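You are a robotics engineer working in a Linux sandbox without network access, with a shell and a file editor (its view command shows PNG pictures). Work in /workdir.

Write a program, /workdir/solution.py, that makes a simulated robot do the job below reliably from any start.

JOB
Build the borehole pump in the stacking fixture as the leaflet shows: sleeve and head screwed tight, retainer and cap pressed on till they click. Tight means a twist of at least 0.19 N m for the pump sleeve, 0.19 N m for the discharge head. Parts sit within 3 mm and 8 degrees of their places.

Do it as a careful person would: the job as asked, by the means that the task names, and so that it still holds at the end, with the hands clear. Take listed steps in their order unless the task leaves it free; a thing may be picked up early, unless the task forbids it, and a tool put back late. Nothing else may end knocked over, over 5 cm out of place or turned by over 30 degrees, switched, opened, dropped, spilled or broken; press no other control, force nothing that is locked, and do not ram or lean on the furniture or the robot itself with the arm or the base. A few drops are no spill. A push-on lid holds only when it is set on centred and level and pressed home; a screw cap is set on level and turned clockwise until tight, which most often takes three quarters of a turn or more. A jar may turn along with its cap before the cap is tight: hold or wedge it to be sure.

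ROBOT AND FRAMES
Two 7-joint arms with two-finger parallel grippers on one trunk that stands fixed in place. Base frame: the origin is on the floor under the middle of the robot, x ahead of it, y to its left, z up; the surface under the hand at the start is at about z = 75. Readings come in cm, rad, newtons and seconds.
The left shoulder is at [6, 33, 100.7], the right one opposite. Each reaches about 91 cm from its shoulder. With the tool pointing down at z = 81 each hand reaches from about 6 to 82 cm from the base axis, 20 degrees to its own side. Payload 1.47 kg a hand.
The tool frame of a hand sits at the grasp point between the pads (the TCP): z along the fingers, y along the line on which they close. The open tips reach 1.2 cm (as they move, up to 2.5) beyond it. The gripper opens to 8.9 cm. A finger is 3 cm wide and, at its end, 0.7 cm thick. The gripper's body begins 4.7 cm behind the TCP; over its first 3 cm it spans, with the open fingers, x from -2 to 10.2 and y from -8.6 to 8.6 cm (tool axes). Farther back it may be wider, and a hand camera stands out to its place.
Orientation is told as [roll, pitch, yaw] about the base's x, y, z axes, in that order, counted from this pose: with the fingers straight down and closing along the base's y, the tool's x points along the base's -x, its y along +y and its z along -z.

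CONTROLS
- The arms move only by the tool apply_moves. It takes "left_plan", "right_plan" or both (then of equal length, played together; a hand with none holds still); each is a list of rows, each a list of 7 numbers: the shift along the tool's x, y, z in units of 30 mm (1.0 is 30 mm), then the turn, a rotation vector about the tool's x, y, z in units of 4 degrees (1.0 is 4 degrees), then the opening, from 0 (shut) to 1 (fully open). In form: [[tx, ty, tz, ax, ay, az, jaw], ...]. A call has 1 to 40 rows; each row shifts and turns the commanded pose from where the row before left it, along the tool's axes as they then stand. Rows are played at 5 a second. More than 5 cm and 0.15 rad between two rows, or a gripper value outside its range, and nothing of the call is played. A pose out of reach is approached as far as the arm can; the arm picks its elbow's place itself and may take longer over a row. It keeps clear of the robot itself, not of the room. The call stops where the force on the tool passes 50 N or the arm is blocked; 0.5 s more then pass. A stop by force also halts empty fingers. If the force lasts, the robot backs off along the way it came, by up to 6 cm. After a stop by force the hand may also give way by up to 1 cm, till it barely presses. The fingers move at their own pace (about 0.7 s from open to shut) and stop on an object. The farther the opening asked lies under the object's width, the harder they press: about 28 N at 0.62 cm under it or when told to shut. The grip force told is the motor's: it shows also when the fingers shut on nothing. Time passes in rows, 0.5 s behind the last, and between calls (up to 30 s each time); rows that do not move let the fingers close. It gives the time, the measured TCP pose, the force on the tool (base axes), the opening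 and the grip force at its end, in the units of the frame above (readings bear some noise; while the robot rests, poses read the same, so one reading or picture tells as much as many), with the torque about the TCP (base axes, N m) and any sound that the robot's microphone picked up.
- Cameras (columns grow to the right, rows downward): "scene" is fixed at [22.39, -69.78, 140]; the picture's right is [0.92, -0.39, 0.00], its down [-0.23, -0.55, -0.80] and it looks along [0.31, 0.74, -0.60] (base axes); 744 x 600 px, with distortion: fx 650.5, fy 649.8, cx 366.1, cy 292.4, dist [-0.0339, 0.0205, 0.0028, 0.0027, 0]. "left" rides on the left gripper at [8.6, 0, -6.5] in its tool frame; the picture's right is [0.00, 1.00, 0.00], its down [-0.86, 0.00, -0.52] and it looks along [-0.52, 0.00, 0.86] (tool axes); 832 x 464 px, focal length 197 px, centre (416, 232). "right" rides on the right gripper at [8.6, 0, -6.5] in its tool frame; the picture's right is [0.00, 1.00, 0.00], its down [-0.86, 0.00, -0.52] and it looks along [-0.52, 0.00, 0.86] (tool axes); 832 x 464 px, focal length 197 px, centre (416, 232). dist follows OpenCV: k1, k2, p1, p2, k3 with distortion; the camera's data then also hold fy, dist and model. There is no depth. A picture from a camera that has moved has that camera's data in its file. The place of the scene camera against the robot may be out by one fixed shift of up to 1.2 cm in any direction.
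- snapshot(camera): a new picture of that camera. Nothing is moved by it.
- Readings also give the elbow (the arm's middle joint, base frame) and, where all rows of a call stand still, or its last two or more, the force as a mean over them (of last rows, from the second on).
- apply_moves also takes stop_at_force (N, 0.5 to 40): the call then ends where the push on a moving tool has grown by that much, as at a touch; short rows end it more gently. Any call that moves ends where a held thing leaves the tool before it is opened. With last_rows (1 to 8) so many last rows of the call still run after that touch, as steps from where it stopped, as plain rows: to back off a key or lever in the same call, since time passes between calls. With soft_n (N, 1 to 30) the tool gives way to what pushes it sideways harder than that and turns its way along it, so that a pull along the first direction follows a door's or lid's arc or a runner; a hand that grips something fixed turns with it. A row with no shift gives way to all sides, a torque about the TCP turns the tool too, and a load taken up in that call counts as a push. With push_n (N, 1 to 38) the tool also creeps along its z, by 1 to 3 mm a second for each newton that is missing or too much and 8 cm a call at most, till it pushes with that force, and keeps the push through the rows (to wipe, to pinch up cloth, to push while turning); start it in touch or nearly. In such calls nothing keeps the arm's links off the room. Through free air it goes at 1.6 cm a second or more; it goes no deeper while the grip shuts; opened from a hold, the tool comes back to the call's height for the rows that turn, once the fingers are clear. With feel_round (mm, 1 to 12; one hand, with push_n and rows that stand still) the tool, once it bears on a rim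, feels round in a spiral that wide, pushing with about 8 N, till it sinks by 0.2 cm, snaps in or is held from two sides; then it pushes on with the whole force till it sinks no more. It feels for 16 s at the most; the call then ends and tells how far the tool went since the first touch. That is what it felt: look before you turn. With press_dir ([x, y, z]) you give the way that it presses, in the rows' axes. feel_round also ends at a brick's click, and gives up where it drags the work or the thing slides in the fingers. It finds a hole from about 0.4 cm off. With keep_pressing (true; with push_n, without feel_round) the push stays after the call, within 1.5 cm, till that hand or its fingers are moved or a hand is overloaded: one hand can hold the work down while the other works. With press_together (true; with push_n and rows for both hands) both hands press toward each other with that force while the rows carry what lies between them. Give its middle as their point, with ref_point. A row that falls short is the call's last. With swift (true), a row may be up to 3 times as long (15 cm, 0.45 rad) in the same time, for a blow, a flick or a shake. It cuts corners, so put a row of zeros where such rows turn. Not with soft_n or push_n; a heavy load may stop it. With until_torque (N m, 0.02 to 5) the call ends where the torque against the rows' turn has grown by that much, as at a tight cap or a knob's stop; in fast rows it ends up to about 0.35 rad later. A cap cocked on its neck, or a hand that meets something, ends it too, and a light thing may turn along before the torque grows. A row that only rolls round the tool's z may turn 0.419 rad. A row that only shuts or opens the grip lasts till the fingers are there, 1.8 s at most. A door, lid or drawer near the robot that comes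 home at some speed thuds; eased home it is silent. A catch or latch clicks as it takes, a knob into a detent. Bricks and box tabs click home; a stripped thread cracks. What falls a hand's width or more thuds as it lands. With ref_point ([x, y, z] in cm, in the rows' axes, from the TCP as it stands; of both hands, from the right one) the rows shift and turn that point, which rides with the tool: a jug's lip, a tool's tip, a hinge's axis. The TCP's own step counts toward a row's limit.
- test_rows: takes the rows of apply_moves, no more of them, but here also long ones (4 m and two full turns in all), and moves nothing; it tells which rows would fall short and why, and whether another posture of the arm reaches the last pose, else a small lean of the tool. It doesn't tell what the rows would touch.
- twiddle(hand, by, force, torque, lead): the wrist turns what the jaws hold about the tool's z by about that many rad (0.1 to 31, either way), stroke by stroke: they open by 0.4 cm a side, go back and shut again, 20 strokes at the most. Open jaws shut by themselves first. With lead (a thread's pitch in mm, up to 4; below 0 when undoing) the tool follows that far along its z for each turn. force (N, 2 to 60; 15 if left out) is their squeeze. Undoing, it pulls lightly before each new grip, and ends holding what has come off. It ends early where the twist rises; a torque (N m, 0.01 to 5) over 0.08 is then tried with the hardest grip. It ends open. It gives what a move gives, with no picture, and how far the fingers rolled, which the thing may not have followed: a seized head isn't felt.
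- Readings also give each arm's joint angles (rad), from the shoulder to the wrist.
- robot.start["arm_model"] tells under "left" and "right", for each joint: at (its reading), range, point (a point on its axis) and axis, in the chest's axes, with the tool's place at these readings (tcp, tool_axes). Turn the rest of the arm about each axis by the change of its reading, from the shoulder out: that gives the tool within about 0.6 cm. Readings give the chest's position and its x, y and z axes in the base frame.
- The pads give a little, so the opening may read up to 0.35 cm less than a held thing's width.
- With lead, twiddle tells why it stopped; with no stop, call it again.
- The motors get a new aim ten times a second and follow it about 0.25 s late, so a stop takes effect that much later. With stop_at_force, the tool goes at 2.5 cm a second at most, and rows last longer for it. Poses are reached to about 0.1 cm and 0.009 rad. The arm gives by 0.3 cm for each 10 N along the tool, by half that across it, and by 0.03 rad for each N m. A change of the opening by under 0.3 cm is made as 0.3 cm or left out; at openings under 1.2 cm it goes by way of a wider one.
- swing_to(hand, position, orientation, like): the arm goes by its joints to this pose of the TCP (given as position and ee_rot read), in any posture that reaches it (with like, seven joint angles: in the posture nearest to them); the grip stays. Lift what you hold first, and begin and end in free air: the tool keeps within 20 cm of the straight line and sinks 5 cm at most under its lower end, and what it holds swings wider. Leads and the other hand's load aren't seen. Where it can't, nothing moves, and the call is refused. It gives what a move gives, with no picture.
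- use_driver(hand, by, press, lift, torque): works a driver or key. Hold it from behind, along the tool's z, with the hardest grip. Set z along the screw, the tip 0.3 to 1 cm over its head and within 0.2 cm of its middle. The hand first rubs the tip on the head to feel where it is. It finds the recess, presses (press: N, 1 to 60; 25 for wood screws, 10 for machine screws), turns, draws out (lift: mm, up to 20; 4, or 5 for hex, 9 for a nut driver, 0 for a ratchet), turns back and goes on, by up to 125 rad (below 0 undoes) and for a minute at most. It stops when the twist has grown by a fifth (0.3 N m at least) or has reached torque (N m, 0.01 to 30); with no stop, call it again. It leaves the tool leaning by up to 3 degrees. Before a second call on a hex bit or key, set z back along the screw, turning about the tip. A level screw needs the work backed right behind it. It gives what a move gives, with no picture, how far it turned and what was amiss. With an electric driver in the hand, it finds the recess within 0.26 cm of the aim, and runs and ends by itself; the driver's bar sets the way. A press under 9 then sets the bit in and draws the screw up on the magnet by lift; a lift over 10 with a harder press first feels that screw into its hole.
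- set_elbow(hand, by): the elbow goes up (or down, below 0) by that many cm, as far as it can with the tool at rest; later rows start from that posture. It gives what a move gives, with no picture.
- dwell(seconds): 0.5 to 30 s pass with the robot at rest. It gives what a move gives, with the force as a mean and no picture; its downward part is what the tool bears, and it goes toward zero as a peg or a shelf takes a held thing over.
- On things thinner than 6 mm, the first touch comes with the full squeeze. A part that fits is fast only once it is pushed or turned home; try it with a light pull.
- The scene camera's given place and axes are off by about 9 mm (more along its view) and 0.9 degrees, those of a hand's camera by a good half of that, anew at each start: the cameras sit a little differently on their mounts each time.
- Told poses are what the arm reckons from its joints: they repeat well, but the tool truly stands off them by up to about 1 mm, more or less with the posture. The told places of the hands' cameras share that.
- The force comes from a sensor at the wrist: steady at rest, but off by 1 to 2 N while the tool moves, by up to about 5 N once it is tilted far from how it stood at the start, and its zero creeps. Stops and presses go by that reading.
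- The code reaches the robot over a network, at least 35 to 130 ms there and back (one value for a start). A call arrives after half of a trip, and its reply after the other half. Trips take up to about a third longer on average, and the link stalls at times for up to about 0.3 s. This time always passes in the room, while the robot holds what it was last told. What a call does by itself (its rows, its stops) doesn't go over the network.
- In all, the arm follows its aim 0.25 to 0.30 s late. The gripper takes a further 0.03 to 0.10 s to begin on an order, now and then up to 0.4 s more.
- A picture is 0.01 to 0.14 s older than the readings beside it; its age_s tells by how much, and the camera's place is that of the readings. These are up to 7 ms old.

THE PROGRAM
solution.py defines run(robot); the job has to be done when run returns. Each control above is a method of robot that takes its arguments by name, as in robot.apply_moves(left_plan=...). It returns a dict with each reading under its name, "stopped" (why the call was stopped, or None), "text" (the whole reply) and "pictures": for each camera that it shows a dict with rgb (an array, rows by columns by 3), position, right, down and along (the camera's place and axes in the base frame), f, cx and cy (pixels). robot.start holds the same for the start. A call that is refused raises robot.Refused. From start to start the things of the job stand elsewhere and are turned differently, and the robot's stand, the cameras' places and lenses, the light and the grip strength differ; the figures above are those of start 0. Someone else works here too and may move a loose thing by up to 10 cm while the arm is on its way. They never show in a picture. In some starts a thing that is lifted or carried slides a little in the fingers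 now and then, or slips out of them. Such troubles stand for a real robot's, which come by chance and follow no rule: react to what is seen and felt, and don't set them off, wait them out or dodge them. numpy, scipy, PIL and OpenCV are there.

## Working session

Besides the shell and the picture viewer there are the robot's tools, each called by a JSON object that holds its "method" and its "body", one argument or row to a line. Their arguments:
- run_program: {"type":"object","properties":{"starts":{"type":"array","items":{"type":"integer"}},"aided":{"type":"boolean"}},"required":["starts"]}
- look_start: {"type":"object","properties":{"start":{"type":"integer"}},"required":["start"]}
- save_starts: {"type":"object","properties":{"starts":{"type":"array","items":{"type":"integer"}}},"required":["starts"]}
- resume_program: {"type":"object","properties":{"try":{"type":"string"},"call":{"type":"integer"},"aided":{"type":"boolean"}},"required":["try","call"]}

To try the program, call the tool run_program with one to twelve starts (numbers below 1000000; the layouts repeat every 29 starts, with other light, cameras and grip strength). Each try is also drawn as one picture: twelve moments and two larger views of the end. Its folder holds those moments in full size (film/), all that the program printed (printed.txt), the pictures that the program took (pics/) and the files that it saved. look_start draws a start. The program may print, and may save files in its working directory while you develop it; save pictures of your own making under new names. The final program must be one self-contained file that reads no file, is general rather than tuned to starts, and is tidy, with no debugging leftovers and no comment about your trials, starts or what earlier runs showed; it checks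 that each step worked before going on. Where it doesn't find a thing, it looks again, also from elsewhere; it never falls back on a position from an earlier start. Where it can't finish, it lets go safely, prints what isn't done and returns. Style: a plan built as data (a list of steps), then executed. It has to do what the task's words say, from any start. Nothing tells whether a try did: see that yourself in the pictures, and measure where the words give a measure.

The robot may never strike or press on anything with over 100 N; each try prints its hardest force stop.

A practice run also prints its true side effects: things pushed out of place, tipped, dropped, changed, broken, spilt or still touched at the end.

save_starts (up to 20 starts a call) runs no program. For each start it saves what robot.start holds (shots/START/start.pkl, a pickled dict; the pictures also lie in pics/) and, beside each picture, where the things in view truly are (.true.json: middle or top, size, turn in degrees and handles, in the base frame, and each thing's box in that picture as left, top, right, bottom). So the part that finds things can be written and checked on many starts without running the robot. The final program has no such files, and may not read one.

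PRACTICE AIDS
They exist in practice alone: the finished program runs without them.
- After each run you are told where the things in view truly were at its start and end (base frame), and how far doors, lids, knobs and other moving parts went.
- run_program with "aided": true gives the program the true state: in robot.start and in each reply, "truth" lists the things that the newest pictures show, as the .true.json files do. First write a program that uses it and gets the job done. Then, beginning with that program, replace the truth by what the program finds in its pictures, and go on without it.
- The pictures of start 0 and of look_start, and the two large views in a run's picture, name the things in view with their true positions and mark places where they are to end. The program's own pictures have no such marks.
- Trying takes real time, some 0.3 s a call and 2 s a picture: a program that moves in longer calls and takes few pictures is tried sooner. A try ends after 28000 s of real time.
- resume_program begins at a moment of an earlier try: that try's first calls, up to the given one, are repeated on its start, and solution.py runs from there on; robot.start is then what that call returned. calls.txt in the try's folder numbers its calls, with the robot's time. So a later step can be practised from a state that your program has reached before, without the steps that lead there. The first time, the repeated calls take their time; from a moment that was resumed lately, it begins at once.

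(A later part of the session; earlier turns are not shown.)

```bash
cd /workdir && ls -la . src dev && wc -l src/*.py && cat build.sh
```

```text
.:
total 128
drwxr-xr-x  9 agent agent  4096 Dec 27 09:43 .
drwxr-xr-x 22 root  root   4096 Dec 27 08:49 ..
-rwxr-xr-x  1 agent agent   308 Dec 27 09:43 build.sh
drwxr-xr-x  2 agent agent  4096 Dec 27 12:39 dev
drwxr-xr-x  2 agent agent  4096 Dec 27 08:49 pics
drwxr-xr-x 39 agent agent  4096 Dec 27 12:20 runs
drwxr-xr-x 31 agent agent  4096 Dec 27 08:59 shots
-rw-r--r--  1 agent agent 84359 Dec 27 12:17 solution.py
drwxr-xr-x  2 agent agent  4096 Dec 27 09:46 src
drwxr-xr-x  3 agent agent  4096 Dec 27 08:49 start0
drwxr-xr-x  2 agent agent  4096 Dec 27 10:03 view

dev:
total 108
drwxr-xr-x 2 agent agent 4096 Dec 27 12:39 .
drwxr-xr-x 9 agent agent 4096 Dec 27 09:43 ..
-rw-r--r-- 1 agent agent 2050 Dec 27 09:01 base.py
-rw-r--r-- 1 agent agent 1772 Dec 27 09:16 colors.py
-rw-r--r-- 1 agent agent 2703 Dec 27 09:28 dims.py
-rw-r--r-- 1 agent agent  508 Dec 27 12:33 drops.py
-rw-r--r-- 1 agent agent 1179 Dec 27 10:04 fake.py
-rw-r--r-- 1 agent agent 3932 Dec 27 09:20 fix.pkl
-rw-r--r-- 1 agent agent 1170 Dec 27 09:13 grid.py
-rw-r--r-- 1 agent agent 1345 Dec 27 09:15 kin.py
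-rw-r--r-- 1 agent agent  983 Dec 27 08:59 lay.py
-rwxr-xr-x 1 agent agent  252 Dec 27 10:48 lg.sh
-rw-r--r-- 1 agent agent 3035 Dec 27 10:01 load.py
-rw-r--r-- 1 agent agent  618 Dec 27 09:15 ortho.py
-rw-r--r-- 1 agent agent 3479 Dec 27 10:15 plan_out.txt
-rw-r--r-- 1 agent agent 1193 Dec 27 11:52 raw.py
-rw-r--r-- 1 agent agent  730 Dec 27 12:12 seq.py
-rw-r--r-- 1 agent agent 1835 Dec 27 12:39 t_fallen.py
-rw-r--r-- 1 agent agent 1715 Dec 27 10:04 t_plan.py
-rw-r--r-- 1 agent agent 1519 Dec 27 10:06 t_search.py
-rw-r--r-- 1 agent agent 1590 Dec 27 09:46 t_smoke.py
-rw-r--r-- 1 agent agent 1448 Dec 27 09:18 t_survey.py
-rw-r--r-- 1 agent agent 3350 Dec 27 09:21 x_collect.py
-rw-r--r-- 1 agent agent 2572 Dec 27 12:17 x_drop.py
-rw-r--r-- 1 agent agent 1381 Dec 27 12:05 x_trial.py
-rw-r--r-- 1 agent agent 4354 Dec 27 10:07 z_debug.py

src:
total 112
drwxr-xr-x 2 agent agent  4096 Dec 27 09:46 .
drwxr-xr-x 9 agent agent  4096 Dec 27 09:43 ..
-rw-r--r-- 1 agent agent  1304 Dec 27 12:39 a_head.py
-rw-r--r-- 1 agent agent  5305 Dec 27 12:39 b_view.py
-rw-r--r-- 1 agent agent  9548 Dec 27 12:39 c_survey.py
-rw-r--r-- 1 agent agent  9027 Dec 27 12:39 d_fit.py
-rw-r--r-- 1 agent agent  3543 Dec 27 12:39 d_shapes.py
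-rw-r--r-- 1 agent agent  7500 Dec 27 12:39 e_parts.py
-rw-r--r-- 1 agent agent 13226 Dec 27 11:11 f_motion.py
-rw-r--r-- 1 agent agent  8821 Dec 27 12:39 g_bench.py
-rw-r--r-- 1 agent agent 26447 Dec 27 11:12 h_job.py
   48 src/a_head.py
  100 src/b_view.py
  179 src/c_survey.py
  176 src/d_fit.py
   54 src/d_shapes.py
  178 src/e_parts.py
  257 src/f_motion.py
  159 src/g_bench.py
  534 src/h_job.py
 1685 total
#!/bin/bash
# usage: build.sh [final | extra dev files]
cd /workdir
if [ "$1" = final ]; then cat src/*.py > solution.py; else cat src/*.py dev/z_debug.py "$@" > solution.py; fi
python3 -c "import ast,sys; exec(compile(open('solution.py').read(),'solution.py','exec'),{'__name__':'x'})" && wc -l solution.py
```

```bash
cd /workdir && cat src/a_head.py src/b_view.py src/c_survey.py
```

```text
"""Builds the borehole pump in the stacking fixture, in the order of the leaflet.

Lengths are in cm and angles in rad, unless a name or comment says otherwise.
"""
from dataclasses import dataclass, field
from functools import cached_property

import cv2
import numpy as np
from scipy import ndimage, optimize
from scipy.spatial.transform import Rotation

BENCH_Z = 75.0
UP = np.array([0.0, 0.0, 1.0])
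TOOL_DOWN = np.diag([-1.0, 1.0, -1.0])
FULL_GAP = 8.9
LEAFLET_WIDTH, LEAFLET_SLANT, LEAFLET_LEAN = 42.0, 29.7, np.radians(30)


def turn(rotvec):
    return cv2.Rodrigues(np.asarray(rotvec, float))[0]


def rotvec_of(matrix):
    return Rotation.from_matrix(matrix).as_rotvec()


def heading(angle):
    angle = np.asarray(angle, float)
    return np.stack([np.cos(angle), np.sin(angle), np.zeros_like(angle)], -1)


def wrap(angle, period=2 * np.pi):
    return (angle + period / 2) % period - period / 2


def ramp(value, zero, one):
    return np.clip((value - zero) / (one - zero), 0.0, 1.0)


def tip_reach(gap):
    """How far the fingertips reach beyond the TCP at this opening."""
    return float(np.interp(gap, [0, 2.0, 3.5, 5.3, 7.0, FULL_GAP], [2.48, 2.5, 2.42, 2.18, 1.82, 1.2]))


def box_corners(xs, ys, zs):
    return np.array([[x, y, z] for x in xs for y in ys for z in zs], float)


# ---------------------------------------------------------------- pictures

class View:
    """One picture of a hand camera, with the tool pose it was taken from."""

    def __init__(self, picture, tool_pos, tool_rot, gap, mount):
        self.rgb = picture["rgb"].astype(np.float32)
        self.told_pos = np.array(picture["position"], float)
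        self.told_axes = np.array([picture[k] for k in ("right", "down", "along")], float)
        self.f, self.centre = picture["f"], np.array([picture["cx"], picture["cy"]])
        self.tool_pos, self.tool_rot, self.gap = tool_pos, tool_rot, gap
        self.mount = mount
        self.screens = []    # convex bodies that stood in the way when it was taken
        self._masks = {}

    def camera(self, mount=None):
        """Place and axes of the camera, with the error of its mount (shift, rotation vector) taken out."""
        mount = self.mount if mount is None else mount
        return self.told_pos + mount[:3] @ self.told_axes, turn(mount[3:6]) @ self.told_axes

    def project(self, points, mount=None):
        pos, axes = self.camera(mount)
        local = (np.asarray(points, float) - pos) @ axes.T
        return self.centre - 0.5 + self.f * local[..., :2] / np.maximum(local[..., 2:], 0.5)

    def sample(self, image, pixels, outside=0.0):
        pixels = np.asarray(pixels, np.float32)
        if not pixels.size:
            return np.zeros(pixels.shape[:-1] + image.shape[2:], np.float32)
        flat = pixels.reshape(-1, pixels.shape[-2], 2) if pixels.ndim > 2 else pixels[None]
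        out = cv2.remap(image, flat, None, cv2.INTER_LINEAR, borderValue=outside)
        return out.reshape(pixels.shape[:-1] + image.shape[2:])

    def paint(self, mask, points, value=0, grow=0):
        """Fills the outline of a convex body in a mask."""
        pos, axes = self.camera()
        if ((points - pos) @ axes[2]).max() < 1:
            return
        hull = cv2.convexHull(np.clip(self.project(points), -4000, 4000).round().astype(np.int32))
        cv2.fillConvexPoly(mask, hull, value)
        if grow:
            cv2.polylines(mask, [hull], True, value, 2 * grow + 1)

    def free_mask(self, grow):
        """1 where the picture is not covered by the hand itself."""
        key = (grow, self.mount.tobytes())
        if key in self._masks:
            return self._masks[key]
        mask = self._masks[key] = np.ones(self.rgb.shape[:2], np.float32)
        mask[:3], mask[-3:], mask[:, :3], mask[:, -3:] = 0, 0, 0, 0
        half, tip = self.gap / 2, tip_reach(self.gap)
        bodies = [box_corners((-2.3, 2.3), (-5.2, 5.2), (-8, -4.5))]
        for side in (-1, 1):
            pad = box_corners((-1.5, 1.5), (side * half, side * (half + 0.7)), (tip - 3.9, tip))
            back = box_corners((-1.0, 1.0), (side * (half + 1.4),), (tip - 3.9, tip - 0.9))
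            link = box_corners((-1.4, 1.4), (side * half, side * (half + 1.8)), (tip - 4.8, tip - 3.8))
            root = box_corners((-1.4, 1.4), (side * 1.4, side * (half + 4.8)), (-6.5, -4.8))
            bodies += [np.vstack([pad, back]), np.vstack([link, root])]
        for body in bodies:
            self.paint(mask, self.tool_pos + body @ self.tool_rot.T, 0, grow)
        return mask

    def worth(self, points):
        """How well this view shows these points: more when they are near and nothing hides them."""
        return self.sample(self.free_mask(4), self.project(points)).mean() ** 3 \
            / np.linalg.norm(points.mean(0) - self.camera()[0])

    @cached_property
    def slopes(self):
        smooth = cv2.GaussianBlur(self.rgb, (0, 0), 0.6)
        return [cv2.Scharr(smooth, cv2.CV_32F, dx, 1 - dx, scale=1 / 32) for dx in (1, 0)]

    @cached_property
    def colours(self):
        """How much each pixel belongs to each colour class, from 0 to 1."""
        red, green, blue = cv2.split(cv2.GaussianBlur(self.rgb, (0, 0), 0.6))
        on_bench = (blue > 1.8 * red + 15) & (blue > green)
        unit = np.median(blue[on_bench]) if on_bench.sum() > 2000 else 115.0
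        value = np.maximum(np.maximum(red, green), blue) / unit
        cool = (blue - red) / (blue + red + 20)
        leafy = (green - red) / (green + red + 20)
        bluish = (blue - green) / (blue + green + 20)
        neutral = ramp(cool, 0.32, 0.2) * ramp(cool, -0.26, -0.17) * ramp(leafy, 0.3, 0.2)
        classes = {
            "bench": ramp(cool, 0.2, 0.34) * ramp(bluish, -0.1, 0.0),
            "red": ramp(leafy, -0.22, -0.34),
            "green": ramp(leafy, 0.12, 0.26) * ramp(bluish, -0.04, -0.14),
            "yellow": ramp(bluish, -0.17, -0.28) * ramp(leafy, 0.16, 0.06) * ramp(leafy, -0.32, -0.22),
            "wood": ramp(cool, -0.06, -0.15) * ramp(bluish, -0.33, -0.24) * ramp(leafy, -0.3, -0.2)
            * ramp(leafy, -0.01, -0.06) * ramp(value, 1.8, 1.5),
            "black": ramp(value, 0.58, 0.42) * ramp(cool, 0.36, 0.22) * ramp(cool, -0.3, -0.18),
            "dark": ramp(value, 0.7, 0.5),
            "grey": ramp(cool, 0.36, 0.24) * ramp(cool, -0.16, -0.08) * ramp(value, 0.3, 0.45)
            * ramp(value, 1.45, 1.1),
            "steel": neutral * ramp(value, 0.35, 0.6),
            "white": neutral * ramp(value, 0.7, 1.1),
        }
        return {name: share.astype(np.float32) for name, share in classes.items()}


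# ---------------------------------------------------------------- finding things on the bench

@dataclass
class Leaflet:
    """The leaning leaflet: the middle of its foot, and the heading along which it leans back."""
    foot: np.ndarray
    yaw: float

    def points(self, across, up):
        back, side = heading(self.yaw), heading(self.yaw + np.pi / 2)
        slant = back * np.sin(LEAFLET_LEAN) + UP * np.cos(LEAFLET_LEAN)
        return self.foot + np.multiply.outer(across, side) + np.multiply.outer(up, slant)

    def corners(self):
        half = LEAFLET_WIDTH / 2
        face = self.points(np.array([-half, half, -half, half]), np.array([0, 0, LEAFLET_SLANT, LEAFLET_SLANT]))
        return np.vstack([face, face[:2] + 19 * heading(self.yaw)])


def find_leaflet(views):
    """Fits the white sheet's lower and side edges. Returns the leaflet and the share of them that was found."""
    half = LEAFLET_WIDTH / 2
    across, up = np.linspace(-half + 1, half - 1, 21), np.linspace(1, 22, 10)
    layers = [(v, v.colours["white"], v.free_mask(14)) for v in views]

    def score(poses, step):
        inner, outer = [], []
        for x, y, yaw in poses:
            sheet = Leaflet(np.array([x, y, BENCH_Z + 0.2]), yaw)
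            for store, d in ((inner, step), (outer, -step)):
                store.append(np.vstack([sheet.points(across, np.full(21, d)),
                                        sheet.points(np.full(10, half - d), up),
                                        sheet.points(np.full(10, d - half), up)]))
        total, count = 0.0, 8.0
        for view, white, free in layers:
            a, b = view.project(np.array(inner)), view.project(np.array(outer))
            seen = view.sample(free, a) * view.sample(free, b)
            total = total + ((view.sample(white, a) - view.sample(white, b)) * seen).sum(1)
            count = count + seen.sum(1)
        return total / count

    def grid(centre, spans, steps):
        axes = [c + np.arange(-s, s + 1e-6, d) for c, s, d in zip(centre, spans, steps)]
        return np.stack(np.meshgrid(*axes), -1).reshape(-1, 3)

    best = np.array([68.0, 0.0, 0.0])
    for spans, steps, step in (((26, 36, 0.3), (2, 3, 0.1), 2.0), ((2.4, 3.2, 0.1), (0.6, 0.8, 0.025), 0.9),
                               ((0.6, 0.8, 0.025), (0.2, 0.2, 0.008), 0.5)):
        poses = grid(best, spans, steps)
        scores = score(poses, step)
        best = poses[scores.argmax()]
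    return Leaflet(np.array([best[0], best[1], BENCH_Z + 0.2]), best[2]), scores.max()


def ring(radius, z, count=12):
    return radius * heading(np.arange(count) * 2 * np.pi / count) + z * UP


def outline_pairs(low, high):
    """Pairs of points around a body of which at least one shows what lies beside it, from any side."""
    return np.stack([low, high], 1)


def round_pattern(inside, outside):
    """inside: (colour, radius, height) rings that show that colour; outside: (radius, height) of foot and top."""
    rings = [(colour, ring(r, z)) for colour, r, z in inside]
    return rings, outline_pairs(ring(*outside[0]), ring(*outside[1]))


def sleeve_pattern(yaw):
    along, side = heading(yaw), heading(yaw + np.pi / 2)
    grid = np.array([a * along + b * side for a in np.linspace(-6, 6, 7) for b in (-1.9, 0, 1.9)])
    edge = np.array([a * along + b * side for a in np.linspace(-5, 5, 5) for b in (-3.6, 3.6)]
                    + [a * along + b * side for a in (-7.6, 7.6) for b in (-1, 0, 1)])
    return [("steel", grid + 2.7 * UP), ("white", grid[1::3] + 4.5 * UP)], outline_pairs(edge + UP, edge + 4.4 * UP)


def fixture_pattern():
    grid = box_corners(np.linspace(-4.7, 4.7, 6), np.linspace(-5.7, 5.7, 7), [1.0])
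    edge = np.vstack([box_corners((-6.4, 6.4), np.linspace(-5, 5, 5), [0]),
                      box_corners(np.linspace(-4, 4, 5), (-7.4, 7.4), [0])])
    return [("grey", grid)], outline_pairs(edge, edge + UP)


PATTERNS = {
    "cap": round_pattern([("red", 0.6, 1.3), ("red", 1.7, 0.8)], [(2.8, 0), (2.8, 1.3)]),
    "retainer": round_pattern([("green", 1.1, 1.8), ("green", 1.45, 1.3)], [(2.2, 0.4), (2.4, 1.8)]),
    "bearing": round_pattern([("yellow", 2.2, 0.7), ("yellow", 2.2, 1.1), ("yellow", 0.7, 1.4)],
                             [(3.0, 0), (3.0, 1.3)]),
    "head": round_pattern([("yellow", 1.7, 5.0), ("yellow", 1.7, 4.0), ("yellow", 2.4, 2.8)], [(3.4, 1.5), (2.7, 5)]),
    "shaft": round_pattern([("wood", 1.4, 2.2), ("wood", 1.8, 1.0), ("wood", 2.6, 0.6)], [(4.6, 0), (4.6, 0.6)]),
    "diffuser": round_pattern([("black", 1.3, 2.3), ("black", 2.0, 2.3), ("black", 2.0, 0.8)], [(3.0, 0), (3.0, 2.4)]),
    "housing": round_pattern([("white", 1.5, 5.6), ("white", 2.0, 5.6), ("steel", 2.4, 4.4), ("steel", 2.2, 2.4)],
                             [(3.4, 1.2), (3.4, 5.2)]),
    "sleeve": round_pattern([("dark", 0.9, 13.4), ("dark", 1.9, 13.4)], [(3.3, 13.4), (3.6, 13.4)]),
    "impeller": round_pattern([("white", 1.6, 0.9), ("white", 1.35, 0.9), ("steel", 0.7, 2.0)], [(2.6, 0), (2.6, 1)]),
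    "poppet": round_pattern([("white", 0.9, 0.9), ("white", 0.3, 2.2), ("white", 0.3, 3.4)], [(1.85, 0.8), (1.2, 3.7)]),
}
SURROUND = {"cap": "red", "retainer": "green", "bearing": "yellow", "head": "yellow", "shaft": "wood",
            "diffuser": "black", "sleeve": "dark"}


class Finder:
    """Matches the parts' patterns against some views, on a grid of places over the bench."""
    CELL = 0.4

    def __init__(self, views, low, high, screens=()):
        self.views, self.pad = views, int(9 / self.CELL)
        self.xs, self.ys = (np.arange(low[i] - 9, high[i] + 9, self.CELL) for i in (0, 1))
        self.plane = np.stack(np.meshgrid(self.xs, self.ys, [BENCH_Z], indexing="ij"), -1)[:, :, 0]
        self.free = [v.free_mask(4 if v.mount.any() else 14).copy() for v in views]
        self.taken = [np.zeros_like(f) for f in self.free]
        for view, free in zip(views, self.free):
            for screen in list(screens) + view.screens:
                view.paint(free, screen, 0, 1)
        self.layers = {}

    def explain(self, *bodies):
        """Marks convex bodies as known, so that their pixels count for no other part."""
        for view, taken in zip(self.views, self.taken):
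            for body in bodies:
                view.paint(taken, body, 1, 1)
        self.layers = {}

    def layer(self, index, colour, point):
        """What the view shows at this offset from each place of the grid."""
        height = round(point[2] * 5) / 5
        key = (index, colour, height)
        if key not in self.layers:
            view, free, taken = self.views[index], self.free[index], self.taken[index]
            if colour == "seen":
                image = free * (1 - 0.6 * taken)
            elif colour == "thing":
                image = free * (1 - taken) * (1 - view.colours["bench"]) * (1 - view.colours["black"])
            else:
                image = free * (1 - taken) * view.colours[colour]
            self.layers[key] = view.sample(image, view.project(self.plane + height * UP))
        i, j = self.pad + int(round(point[0] / self.CELL)), self.pad + int(round(point[1] / self.CELL))
        return self.layers[key][i:i + len(self.xs) - 2 * self.pad, j:j + len(self.ys) - 2 * self.pad]

    def scores(self, pattern, surround="thing"):
        rings, pairs = pattern
        total, weights = 0.0, 0.02
        for index, view in enumerate(self.views):
            shown = np.mean([np.mean([self.layer(index, c, p) for p in points], 0) for c, points in rings], 0)
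            seen = np.mean([np.mean([self.layer(index, "seen", p) for p in points[::2]], 0) for _, points in rings], 0)
            beside = np.mean([np.minimum(self.layer(index, surround, a), self.layer(index, surround, b))
                              for a, b in pairs], 0)
            sight = self.plane[self.pad:-self.pad, self.pad:-self.pad] - view.camera()[0]
            steep = (sight[..., 2] ** 2 / (sight ** 2).sum(-1)) ** 1.5
            weight = steep * ramp(seen, 0.3, 1.0) ** 2
            total = total + weight * (shown / np.maximum(seen, 0.3) - beside)
            weights = weights + weight
        return total / weights

    def peaks(self, scores, count, apart=3.5):
        """The best places of a score map, as (position, score)."""
        scores, found = ndimage.gaussian_filter(scores, 0.6), []
        places = self.plane[self.pad:-self.pad, self.pad:-self.pad]
        for _ in range(count):
            best = np.unravel_index(scores.argmax(), scores.shape)
            found.append((places[best].copy(), float(scores[best])))
            scores[np.linalg.norm(places - places[best], axis=-1) < apart] = -1
        return found

    def find(self, kind, count=1):
        """The best matches of a standing part, as (place on the bench, score)."""
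        pattern = fixture_pattern() if kind == "fixture" else PATTERNS[kind]
        return self.peaks(self.scores(pattern, "grey" if kind == "fixture" else SURROUND.get(kind, "thing")), count)

    def find_turned(self, patterns, surround, count):
        """The best matches among the patterns of several headings, as (place, score, scores of the headings)."""
        scores = np.array([self.scores(pattern, surround) for pattern in patterns])
        found = []
        for place, score in self.peaks(scores.max(0), count, 6.0):
            i, j = np.round((place - self.plane[self.pad, self.pad])[:2] / self.CELL).astype(int)
            found.append((place, score, scores[:, max(i - 1, 0):i + 2, max(j - 1, 0):j + 2].max((1, 2))))
        return found
```

```bash
cd /workdir && cat src/d_fit.py src/d_shapes.py src/e_parts.py
```

```text
# ---------------------------------------------------------------- fitting edge models

@dataclass
class Shape:
    """A body about its z axis, with z = 0 at its foot."""
    rings: list                                    # solid rings: inner radius, outer radius, bottom, top
    circles: list = field(default_factory=list)    # edges: radius, height
    walls: list = field(default_factory=list)      # outlines of cylinders: radius, bottom, top
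    lines: list = field(default_factory=list)      # straight edges: two ends
    boxes: list = field(default_factory=list)      # solid boxes: low corner, high corner
    under: list = field(default_factory=list)      # circles that show only from below

    def hides(self, points, eye):
        """Whether the body lies between each point and the eye."""
        ways = eye - points
        ways /= np.linalg.norm(ways, axis=1, keepdims=True)
        probes = points[:, None] + ways[:, None] * np.r_[0.12:1:0.12, 1:7:0.3, 7:14:0.7][:, None]
        radius, z = np.hypot(probes[..., 0], probes[..., 1]), probes[..., 2]
        hidden = np.zeros(radius.shape, bool)
        for inner, outer, bottom, top in self.rings:
            hidden |= (radius > inner + 0.04 * (inner > 0)) & (radius < outer - 0.04) & (z > bottom + 0.04) \
                & (z < top - 0.04)
        for low, high in self.boxes:
            hidden |= np.all((probes > np.add(low, 0.04)) & (probes < np.subtract(high, 0.04)), -1)
        return hidden.any(1)

    def edges(self, eye):
        """Points and tangents of the edges that can be seen from the eye."""
        points, tangents, segments = [], [], list(self.lines)
        for radius, z in self.circles + self.under * bool(eye[2] < 0):
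            angles = np.linspace(0, 2 * np.pi, 2 * int(radius * 14 + 4), endpoint=False) + np.arctan2(eye[1], eye[0])
            points.append(radius * heading(angles) + z * UP)
            tangents.append(heading(angles + np.pi / 2))
        for radius, bottom, top in self.walls:
            for side in (-1, 1):
                angle = np.arctan2(eye[1], eye[0]) + side * np.arccos(min(radius / np.hypot(*eye[:2]), 1))
                segments.append((radius * heading(angle) + bottom * UP, radius * heading(angle) + top * UP))
        for a, b in segments:
            way = np.subtract(b, a)
            count = int(np.linalg.norm(way) / 0.28) + 1
            points.append(a + np.outer((np.arange(count) + 1) / (count + 1), way))
            tangents.append(np.tile(way / np.linalg.norm(way), (count, 1)))
        points, tangents = np.vstack(points), np.vstack(tangents)
        shown = ~self.hides(points, eye)
        return points[shown], tangents[shown]


def polygon(corners):
    return list(zip(corners, np.roll(corners, 1, 0)))


def hexagon(across_flats, z):
    """Edges of a hexagon with flats facing along x."""
    return polygon(across_flats / np.sqrt(3) * heading(np.radians(np.arange(30, 390, 60))) + z * UP)


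def rectangle(x, y, z):
    return polygon(np.array([[x, y, z], [-x, y, z], [-x, -y, z], [x, -y, z]]))


class Sighting:
    """The edges of a body in one view: where the model puts them, and where the picture has them."""

    def __init__(self, view, body, blockers=(), reach=0):
        self.view = view
        eye = view.camera()[0]
        local, tangents = body.shape.edges(body.local(eye))
        points = body.pos + local @ body.rot.T
        pixels = view.project(points)
        along = view.project(points + 0.02 * tangents @ body.rot.T) - pixels
        lengths = np.linalg.norm(along, axis=1)
        keep = (view.sample(view.free_mask(2 if view.mount.any() else 12), pixels) > 0.99) & (lengths > 1e-3)
        for other in blockers:
            keep &= ~other.shape.hides(other.local(points), other.local(eye))
        self.share = keep.sum() / max(len(keep), 1)
        self.local, pixels, along = local[keep], pixels[keep], along[keep] / lengths[keep, None]
        self.normals = np.stack([-along[:, 1], along[:, 0]], 1)
        self.found, self.weights = pixels, np.zeros(len(pixels))
        if len(pixels) > 5:
            self.trace(pixels + self.best_shift(pixels, reach) if reach else pixels, along)

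    def strength(self, pixels):
        """The colour contrast across each edge point, from 0 to 1."""
        dx, dy = (self.view.sample(slope, pixels, (0, 0, 0)) for slope in self.view.slopes)
        across = np.linalg.norm(dx * self.normals[:, :1] + dy * self.normals[:, 1:], axis=-1)
        total = np.sqrt((dx ** 2 + dy ** 2).sum(-1)) + 1.5
        return across / (across + 6) * (across / total) ** 3

    def best_shift(self, pixels, reach):
        steps = np.arange(-reach, reach + 0.1)
        shifts = np.stack(np.meshgrid(steps, steps), -1).reshape(-1, 2)
        scores = self.strength(pixels + shifts[:, None]).mean(1)
        return shifts[(scores * (1 - 0.06 * (shifts ** 2).sum(1) / reach ** 2)).argmax()]

    def trace(self, pixels, along):
        offsets = np.arange(-2.5, 2.51, 0.25)
        line = pixels + offsets[:, None, None] * self.normals
        contrast = 0
        for side in (-0.8, 0, 0.8):
            dx, dy = (self.view.sample(slope, line + side * along, (0, 0, 0)) for slope in self.view.slopes)
            contrast = contrast + dx * self.normals[:, :1] + dy * self.normals[:, 1:]
        contrast = ndimage.gaussian_filter1d(np.linalg.norm(contrast / 3, axis=-1), 1.6, axis=0, mode="nearest")
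        is_peak = (contrast[1:-1] >= contrast[:-2]) & (contrast[1:-1] > contrast[2:])
        best = (is_peak * contrast[1:-1] * np.exp(-offsets[1:-1, None] ** 2 / 4)).argmax(0)
        index = np.arange(len(pixels))
        before, peak, after = contrast[best, index], contrast[best + 1, index], contrast[best + 2, index]
        fine = np.clip((after - before) / np.maximum(4 * peak - 2 * before - 2 * after, 1e-6), -0.5, 0.5)
        self.found = pixels + (offsets[best + 1] + 0.25 * fine)[:, None] * self.normals
        self.weights = is_peak[best, index] * ramp(peak, 1.5, 9)

    def misses(self, body, mount=None):
        pixels = self.view.project(body.pos + self.local @ body.rot.T, mount)
        return ((pixels - self.found) * self.normals).sum(1)

    def support(self, body):
        """The share of the visible edges that the picture bears out."""
        if len(self.local) <= 5:
            return 0.0
        return float(np.mean((np.abs(self.misses(body)) < 1.0) * ramp(self.weights, 0, 0.4)))


def robust(misses, weights):
    return np.sign(misses) * np.sqrt(weights * np.log1p((misses / 0.5) ** 2)) * 0.5


def fit(body, views, spreads, reach=6, blockers=(), axes=np.eye(3), pivot=None):
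    """Moves a body onto its edges in the views.

    spreads: how far it is expected to be off, as shifts along and turns about the given axes; 0 where it is fixed.
    Returns the moved body and the share of its edges that the pictures bear out.
    """
    spreads = np.asarray(spreads, float)
    basis = np.kron(np.eye(2), axes) * spreads
    if pivot is not None:
        basis[:3] += np.cross(basis[3:].T, body.pos - pivot).T
    basis = basis[:, spreads > 0]
    amounts, moved = np.zeros(basis.shape[1]), body
    for search in (reach, 0, 0):
        sightings = [Sighting(view, moved, blockers, search) for view in views]

        def residuals(x):
            trial = body.moved(basis @ x)
            if search:
                return np.concatenate([s.misses(trial) * np.sqrt(s.weights) * 0.5 for s in sightings] + [0.5 * x])
            return np.concatenate([robust(s.misses(trial), s.weights) for s in sightings] + [0.7 * x])

        amounts = optimize.least_squares(residuals, amounts, diff_step=None, max_nfev=20).x
        moved = body.moved(basis @ amounts)
    counts = [len(s.local) + 1e-6 for s in sightings]
    return moved, float(np.average([s.support(moved) for s in sightings], weights=counts))


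def evidence(body, views, blockers=()):
    """How many more of a body's edge points the views bear out than they deny."""
    sightings = [Sighting(view, body, blockers) for view in views]
    return sum((s.support(body) - 0.5) * len(s.local) for s in sightings)


def calibrate(mount, fixture, views):
    """Finds the error of a hand camera's mount, and the fixture's place as that arm reckons it."""
    spreads = np.array([0.5, 0.5, 0.5, 0.01, 0.01, 0.01])
    free = np.eye(6)[:, [0, 1, 5]]
    state, moved = np.r_[mount, 0, 0, 0], fixture
    for search in (16, 8, 3, 0, 0):
        sightings = [Sighting(view, moved, (), search) for view in views]

        def residuals(x):
            trial = fixture.moved(free @ x[6:])
            misses = [s.misses(trial, x[:6]) * (0.25 if search else 1) for s in sightings]
            return np.concatenate([robust(m, s.weights) for m, s in zip(misses, sightings)] + [x[:6] / spreads])

        state = optimize.least_squares(residuals, state, x_scale=np.r_[spreads, 1, 1, 0.05], max_nfev=30).x
        mount[:], moved = state[:6], fixture.moved(free @ state[6:])
    return moved, min(s.support(moved) for s in sightings)


SHAPES = {
    "fixture": Shape([(2.6, 3.8, 1, 2.2)], [(3.78, 2.17), (3.8, 1.0)], [(3.8, 1, 2.2)],
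                     rectangle(5.5, 6.5, 1.0) + rectangle(5.5, 6.5, 0.0) + hexagon(4.48, 2.2),
                     [((-5.5, -6.5, 0), (5.5, 6.5, 1))]),
    "housing": Shape([(0, 2.8, 1.2, 3.0), (1.0, 2.8, 3.0, 4.5), (1.0, 2.45, 4.4, 5.45), (1.1, 2.28, 5.3, 5.6)],
                     [(2.8, 1.21), (2.81, 4.5), (2.28, 5.59), (1.09, 5.59)], [(2.79, 1.2, 4.5)]),
    "housing foot": Shape([(0, 1.95, 0, 1.2), (0, 2.8, 1.2, 4.5)],
                          lines=hexagon(4.0, 0.0) + [(a, a + 1.2 * UP) for a, _ in hexagon(4.0, 0.0)]),
    "impeller": Shape([(0, 2, 0.05, 0.2), (1.2, 2, 0.85, 1), (0.6, 0.8, 0, 2.36)],
                      [(2.02, 0.08), (2.02, 0.98), (1.19, 1.02), (0.8, 2.35)], [(0.81, 1, 2.3)], under=[(0.62, 0.0)]),
    "diffuser": Shape([(2.1, 2.39, 0.03, 2.38), (0.85, 2.39, 1.6, 2.0)],
                      [(2.38, 0.04), (2.39, 2.36), (0.83, 2.0)], [(2.38, 0, 2.4)], under=[(2.12, 0.0), (0.9, 1.55)]),
    "bearing": Shape([(2.05, 2.4, 0.03, 1.16), (0.43, 0.9, 0, 1.6)],
                     [(2.41, 0.05), (2.41, 1.14), (2.04, 1.22), (0.91, 1.6), (0.42, 1.61)], [(2.41, 0, 1.2)],
                     under=[(2.04, 0.0), (0.91, 0.0), (0.45, 0.0)]),
    "poppet": Shape([(0, 1.1, 0.03, 0.55), (0, 1.38, 0.55, 0.95), (0, 0.6, 0.1, 3.57)],
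                    [(1.39, 0.95), (1.39, 0.55), (1.11, 0.05), (0.5, 3.66)], [(0.61, 1.0, 3.5)]),
    "retainer": Shape([(0.65, 1.4, 0.03, 0.65), (0.65, 1.8, 0.62, 1.78)],
                      [(1.81, 0.63), (1.8, 1.75), (0.63, 1.81), (1.41, 0.05)], [(1.8, 0.6, 1.75)],
                      under=[(0.7, 0.0)]),
    "head": Shape([(1.5, 2.4, 0.12, 1.6), (1.0, 2.78, 1.55, 2.78), (1.45, 2.0, 2.7, 4.97)],
                  [(2.77, 1.55), (2.8, 2.77), (2.0, 4.97), (1.45, 4.96), (2.42, 0.14)],
                  [(1.99, 2.8, 4.95), (2.79, 1.6, 2.75)], under=[(1.85, 0.0)]),
    "block": Shape([(0.95, 1.9, 0, 2.4), (0, 3.0, 0, 0.6)]),
    "cap": Shape([(1.85, 2.15, 0.05, 1.28), (0, 2.15, 1.0, 1.28)], [(2.17, 0.06), (2.16, 1.27)], [(2.17, 0.05, 1.25)],
                 under=[(1.85, 0.02), (1.82, 1.0)]),
    "sleeve": Shape([(2.5, 2.7, 0, 13.4)], [(2.7, 0), (2.7, 13.4), (2.5, 13.4)], [(2.7, 0, 13.4)],
                    under=[(2.5, 0)]),
    "shaft": Shape([(0, 0.9, 0, 2.5), (0, 0.55, 0, 12.2), (0, 0.4, 0, 13.68)], [(0.9, 2.5), (0.9, 0.05), (0.38, 13.68)],
                   [(0.58, 2.7, 12.0), (0.4, 12.3, 13.6), (0.9, 0.1, 2.4)]),
}


def bore_angle(body, views):
    """The heading of a flat of an impeller's hexagonal bore."""
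    angles = np.arange(72) * np.pi / 36
    points = body.pos + (np.linspace(0.52, 0.68, 5)[:, None, None] * heading(angles) + 2.4 * UP) @ body.rot.T
    wave = sum((v.sample(v.rgb, v.project(points)).sum((0, 2)) * np.exp(6j * angles)).sum() for v in views)
    return np.angle(wave) / 6


def foot_angle(body, views):
    """The heading of a flat of the housing's hexagonal foot, and how clearly it stands out."""
    angles = np.radians(np.arange(0, 60, 1.5))
    scores = np.zeros(len(angles))
    for view in views:
        for i, angle in enumerate(angles):
            trial = Part("housing foot", body.pos, body.rot @ turn(angle * UP))
            sighting = Sighting(view, trial)
            scores[i] += sighting.strength(view.project(trial.pos + sighting.local @ trial.rot.T)).sum()
    scores = ndimage.gaussian_filter1d(scores, 1.0, mode="wrap")
    return angles[scores.argmax()], scores.max() / max(np.median(scores), 1e-6)



# ---------------------------------------------------------------- the parts

@dataclass(frozen=True)
class Kind:
    """A kind of part: its outline, how it is held and how it can come to rest."""
    pieces: tuple            # convex pieces of its outline, each of (radius, height) from the foot up
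    width: float = 0.0       # between the pads, when it stands
    low: float = 0.0         # height over its foot at which the fingertips then end
    band: tuple = ()         # where it is held when it has fallen: width, lowest and highest height
    colour: str = "steel"
    rests: tuple = (0,)      # tilts in degrees

    @cached_property
    def outline(self):
        return np.vstack(self.pieces)

    @cached_property
    def height(self):
        return self.outline[:, 1].max()

    @cached_property
    def radius(self):
        return self.outline[:, 0].max()

    @cached_property
    def surface(self):
        points = []
        for piece in self.pieces:
            outline = [(0, piece[0][1]), *piece, (0, piece[-1][1])]
            for (r0, z0), (r1, z1) in zip(outline, outline[1:]):
                for share in np.linspace(0, 1, int(np.hypot(r1 - r0, z1 - z0) / 0.9) + 2)[1:]:
                    radius = r0 + share * (r1 - r0)
                    points.append(ring(radius, z0 + share * (z1 - z0), int(radius * 7) + 4))
        return np.vstack(points)

    @cached_property
    def sections(self):
        """Radius and height of some cuts through it."""
        cuts = []
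        for piece in self.pieces:
            radii, heights = np.transpose(piece)
            count = int(np.ptp(heights) / 1.5) + 2
            cuts += [(np.interp(z, heights, radii), z) for z in heights[0] + np.ptp(heights) * (np.arange(count) + 0.5) / count]
        return cuts


KINDS = {
    "housing": Kind(([(2.3, 0), (2.8, 1.2), (2.8, 4.5), (2.4, 5.6)],),
                    5.55, 2.0, (5.55, 2.4, 3.4), "steel", (0, 90, 180)),
    "shaft": Kind(([(0.9, 0), (0.9, 2.5)], [(0.55, 2.5), (0.55, 12.2), (0.4, 13.8)]),
                  1.05, 9.6, (1.05, 9.6, 9.6), "steel", (0, 92)),
    "impeller": Kind(([(2.0, 0), (2.0, 1.0)], [(0.8, 1.0), (0.8, 2.4)]),
                     1.56, 1.2, (3.95, 0.5, 0.5), "white", (0, 90, 131, 180)),
    "diffuser": Kind(([(2.4, 0), (2.4, 2.4)],),
                     4.8, 0.45, (4.8, 1.2, 1.2), "black", (0, 90, 180)),
    "bearing": Kind(([(2.4, 0), (2.4, 1.2), (0.9, 1.6)],),
                    4.71, 0.25, (4.71, 0.6, 0.6), "yellow", (0, 90, 165, 180)),
    "sleeve": Kind(([(2.7, 0), (2.7, 13.4)],),
                   5.35, 8.5, (5.35, 3.4, 10.0), "steel", (0, 90)),
    "head": Kind(([(2.4, 0), (2.8, 1.55), (2.8, 2.8)], [(2.0, 2.8), (2.0, 5.0)]),
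                 3.96, 3.05, (5.55, 2.2, 2.2), "yellow", (0, 90, 110, 180)),
    "poppet": Kind(([(1.1, 0), (1.4, 0.55), (1.4, 0.95)], [(0.6, 0.95), (0.6, 3.7)]),
                   1.2, 2.7, (2.75, 0.75, 0.75), "white", (0, 107)),
    "retainer": Kind(([(1.4, 0), (1.8, 0.6), (1.8, 1.8)],),
                     3.55, 0.85, (3.55, 1.1, 1.1), "green", (0, 90, 180)),
    "cap": Kind(([(2.15, 0), (2.15, 1.3)],),
                4.23, 0.3, (4.23, 0.55, 0.55), "red", (0, 90, 180)),
    "fixture": Kind(([(3.8, 1.0), (3.8, 2.2)],)),
    "block": Kind(([(4.2, 0), (4.2, 0.6)], [(1.9, 0.6), (1.9, 2.4)])),
}
SHAFT_IN_BLOCK = 0.6


@dataclass(eq=False)
class Part:
    """A part at a pose: the middle of its foot and its axes."""
    kind: str
    pos: np.ndarray
    rot: np.ndarray = field(default_factory=lambda: np.eye(3))
    fallen: bool = False    # it has come down by itself, and how it lies has not yet been seen from near

    @classmethod
    def resting(cls, kind, spot, tilt=0.0, yaw=0.0):
        """A part that rests with its middle over a spot, its top tilted toward a heading."""
        part = cls(kind, np.zeros(3), turn(yaw * UP) @ turn([0, tilt, 0]))
        part.pos = spot - part.spot
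        return part

    @property
    def shape(self):
        return SHAPES[self.kind]

    @property
    def size(self):
        return KINDS[self.kind]

    @property
    def tilt(self):
        return float(np.arccos(np.clip(self.rot[2, 2], -1, 1)))

    @property
    def yaw(self):
        return float(np.arctan2(self.rot[1, 2], self.rot[0, 2]))

    @property
    def upright(self):
        return self.rot[2, 2] > 0.9

    @property
    def lying(self):
        return abs(self.rot[2, 2]) < 0.9

    @property
    def width(self):
        return self.size.width if self.upright else self.size.band[0]

    @property
    def middle(self):
        return self.world(self.size.height / 2 * UP)

    @property
    def spot(self):
        """The place under its middle, at the height of its lowest point."""
        return np.r_[self.middle[:2], self.pos[2] + (self.size.outline @ [-np.sin(self.tilt), np.cos(self.tilt)]).min()]

    def local(self, points):
        return (points - self.pos) @ self.rot

    def world(self, points):
        return self.pos + np.asarray(points, float) @ self.rot.T

    def moved(self, change):
        return Part(self.kind, self.pos + change[:3], turn(change[3:6]) @ self.rot)

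    def reversed(self):
        return Part(self.kind, self.world(self.size.height * UP), self.rot @ turn([0, np.pi, 0]))

    def become(self, other):
        self.pos, self.rot = other.pos, other.rot

    def surface(self):
        return self.world(self.size.surface)

    def hulls(self):
        return [self.world(np.vstack([ring(r, z) for r, z in piece])) for piece in self.size.pieces]

    def boxes(self):
        heights = np.linspace(0, self.size.height, int(self.size.height / 2) + 2)
        slices = [self.world(np.vstack([ring(self.size.radius, a), ring(self.size.radius, b)]))
                  for a, b in zip(heights, heights[1:])]
        return np.array([(points.min(0), points.max(0)) for points in slices])

    def pattern(self):
        """Points that show the part's colour in this pose, and pairs of points around it."""
        inside = self.world(np.vstack([ring(0.75 * r, z, 6) for r, z in self.size.sections]))
        surface, ways = self.surface(), ring(1, 0, 8)
        around = [surface[(surface @ way).argmax()] + 0.7 * way for way in ways]
        if self.lying:
            around += [self.world([0, side * (r + 0.8), z]) for r, z in self.size.sections for side in (-1, 1)]
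        around = np.array(around) * [1, 1, 0]
        return [(self.size.colour, inside)], outline_pairs(around, around + surface[:, 2].max() * UP)

    def grasp(self, spin, lean):
        """The tool's pose that holds this part, leant against the part's axis and spun about it."""
        rot, tip = attitude(spin, lean), tip_reach(self.width)
        tool = self.rot @ rot
        if self.upright:
            along = -np.sign(rot[2, 0]) * min(0.5, abs(lean))
            height = self.size.low + (1.5 - abs(along)) * abs(np.sin(lean))
            return self.world(height * UP) - tool @ [along, 0, tip], tool
        # As far inside the pads as their lowest corner allows over what the part rests on.
        centre = self.world(self.size.band[2 if np.cos(lean) > 0 else 1] * UP)
        spare, sine, cosine = centre[2] - self.spot[2] - 0.18, max(abs(tool[2, 0]), 1e-3), max(-tool[2, 2], 1e-3)
        depth = min(max(1.0, self.size.radius - 0.9), max(spare / 2, spare - 1.5 * sine) / cosine)
        inset = min(1.5, (spare - depth * cosine) / sine + 0.01 / sine)
        return centre - tool @ [-np.sign(tool[2, 0]) * (1.5 - inset), 0, tip - depth], tool
```

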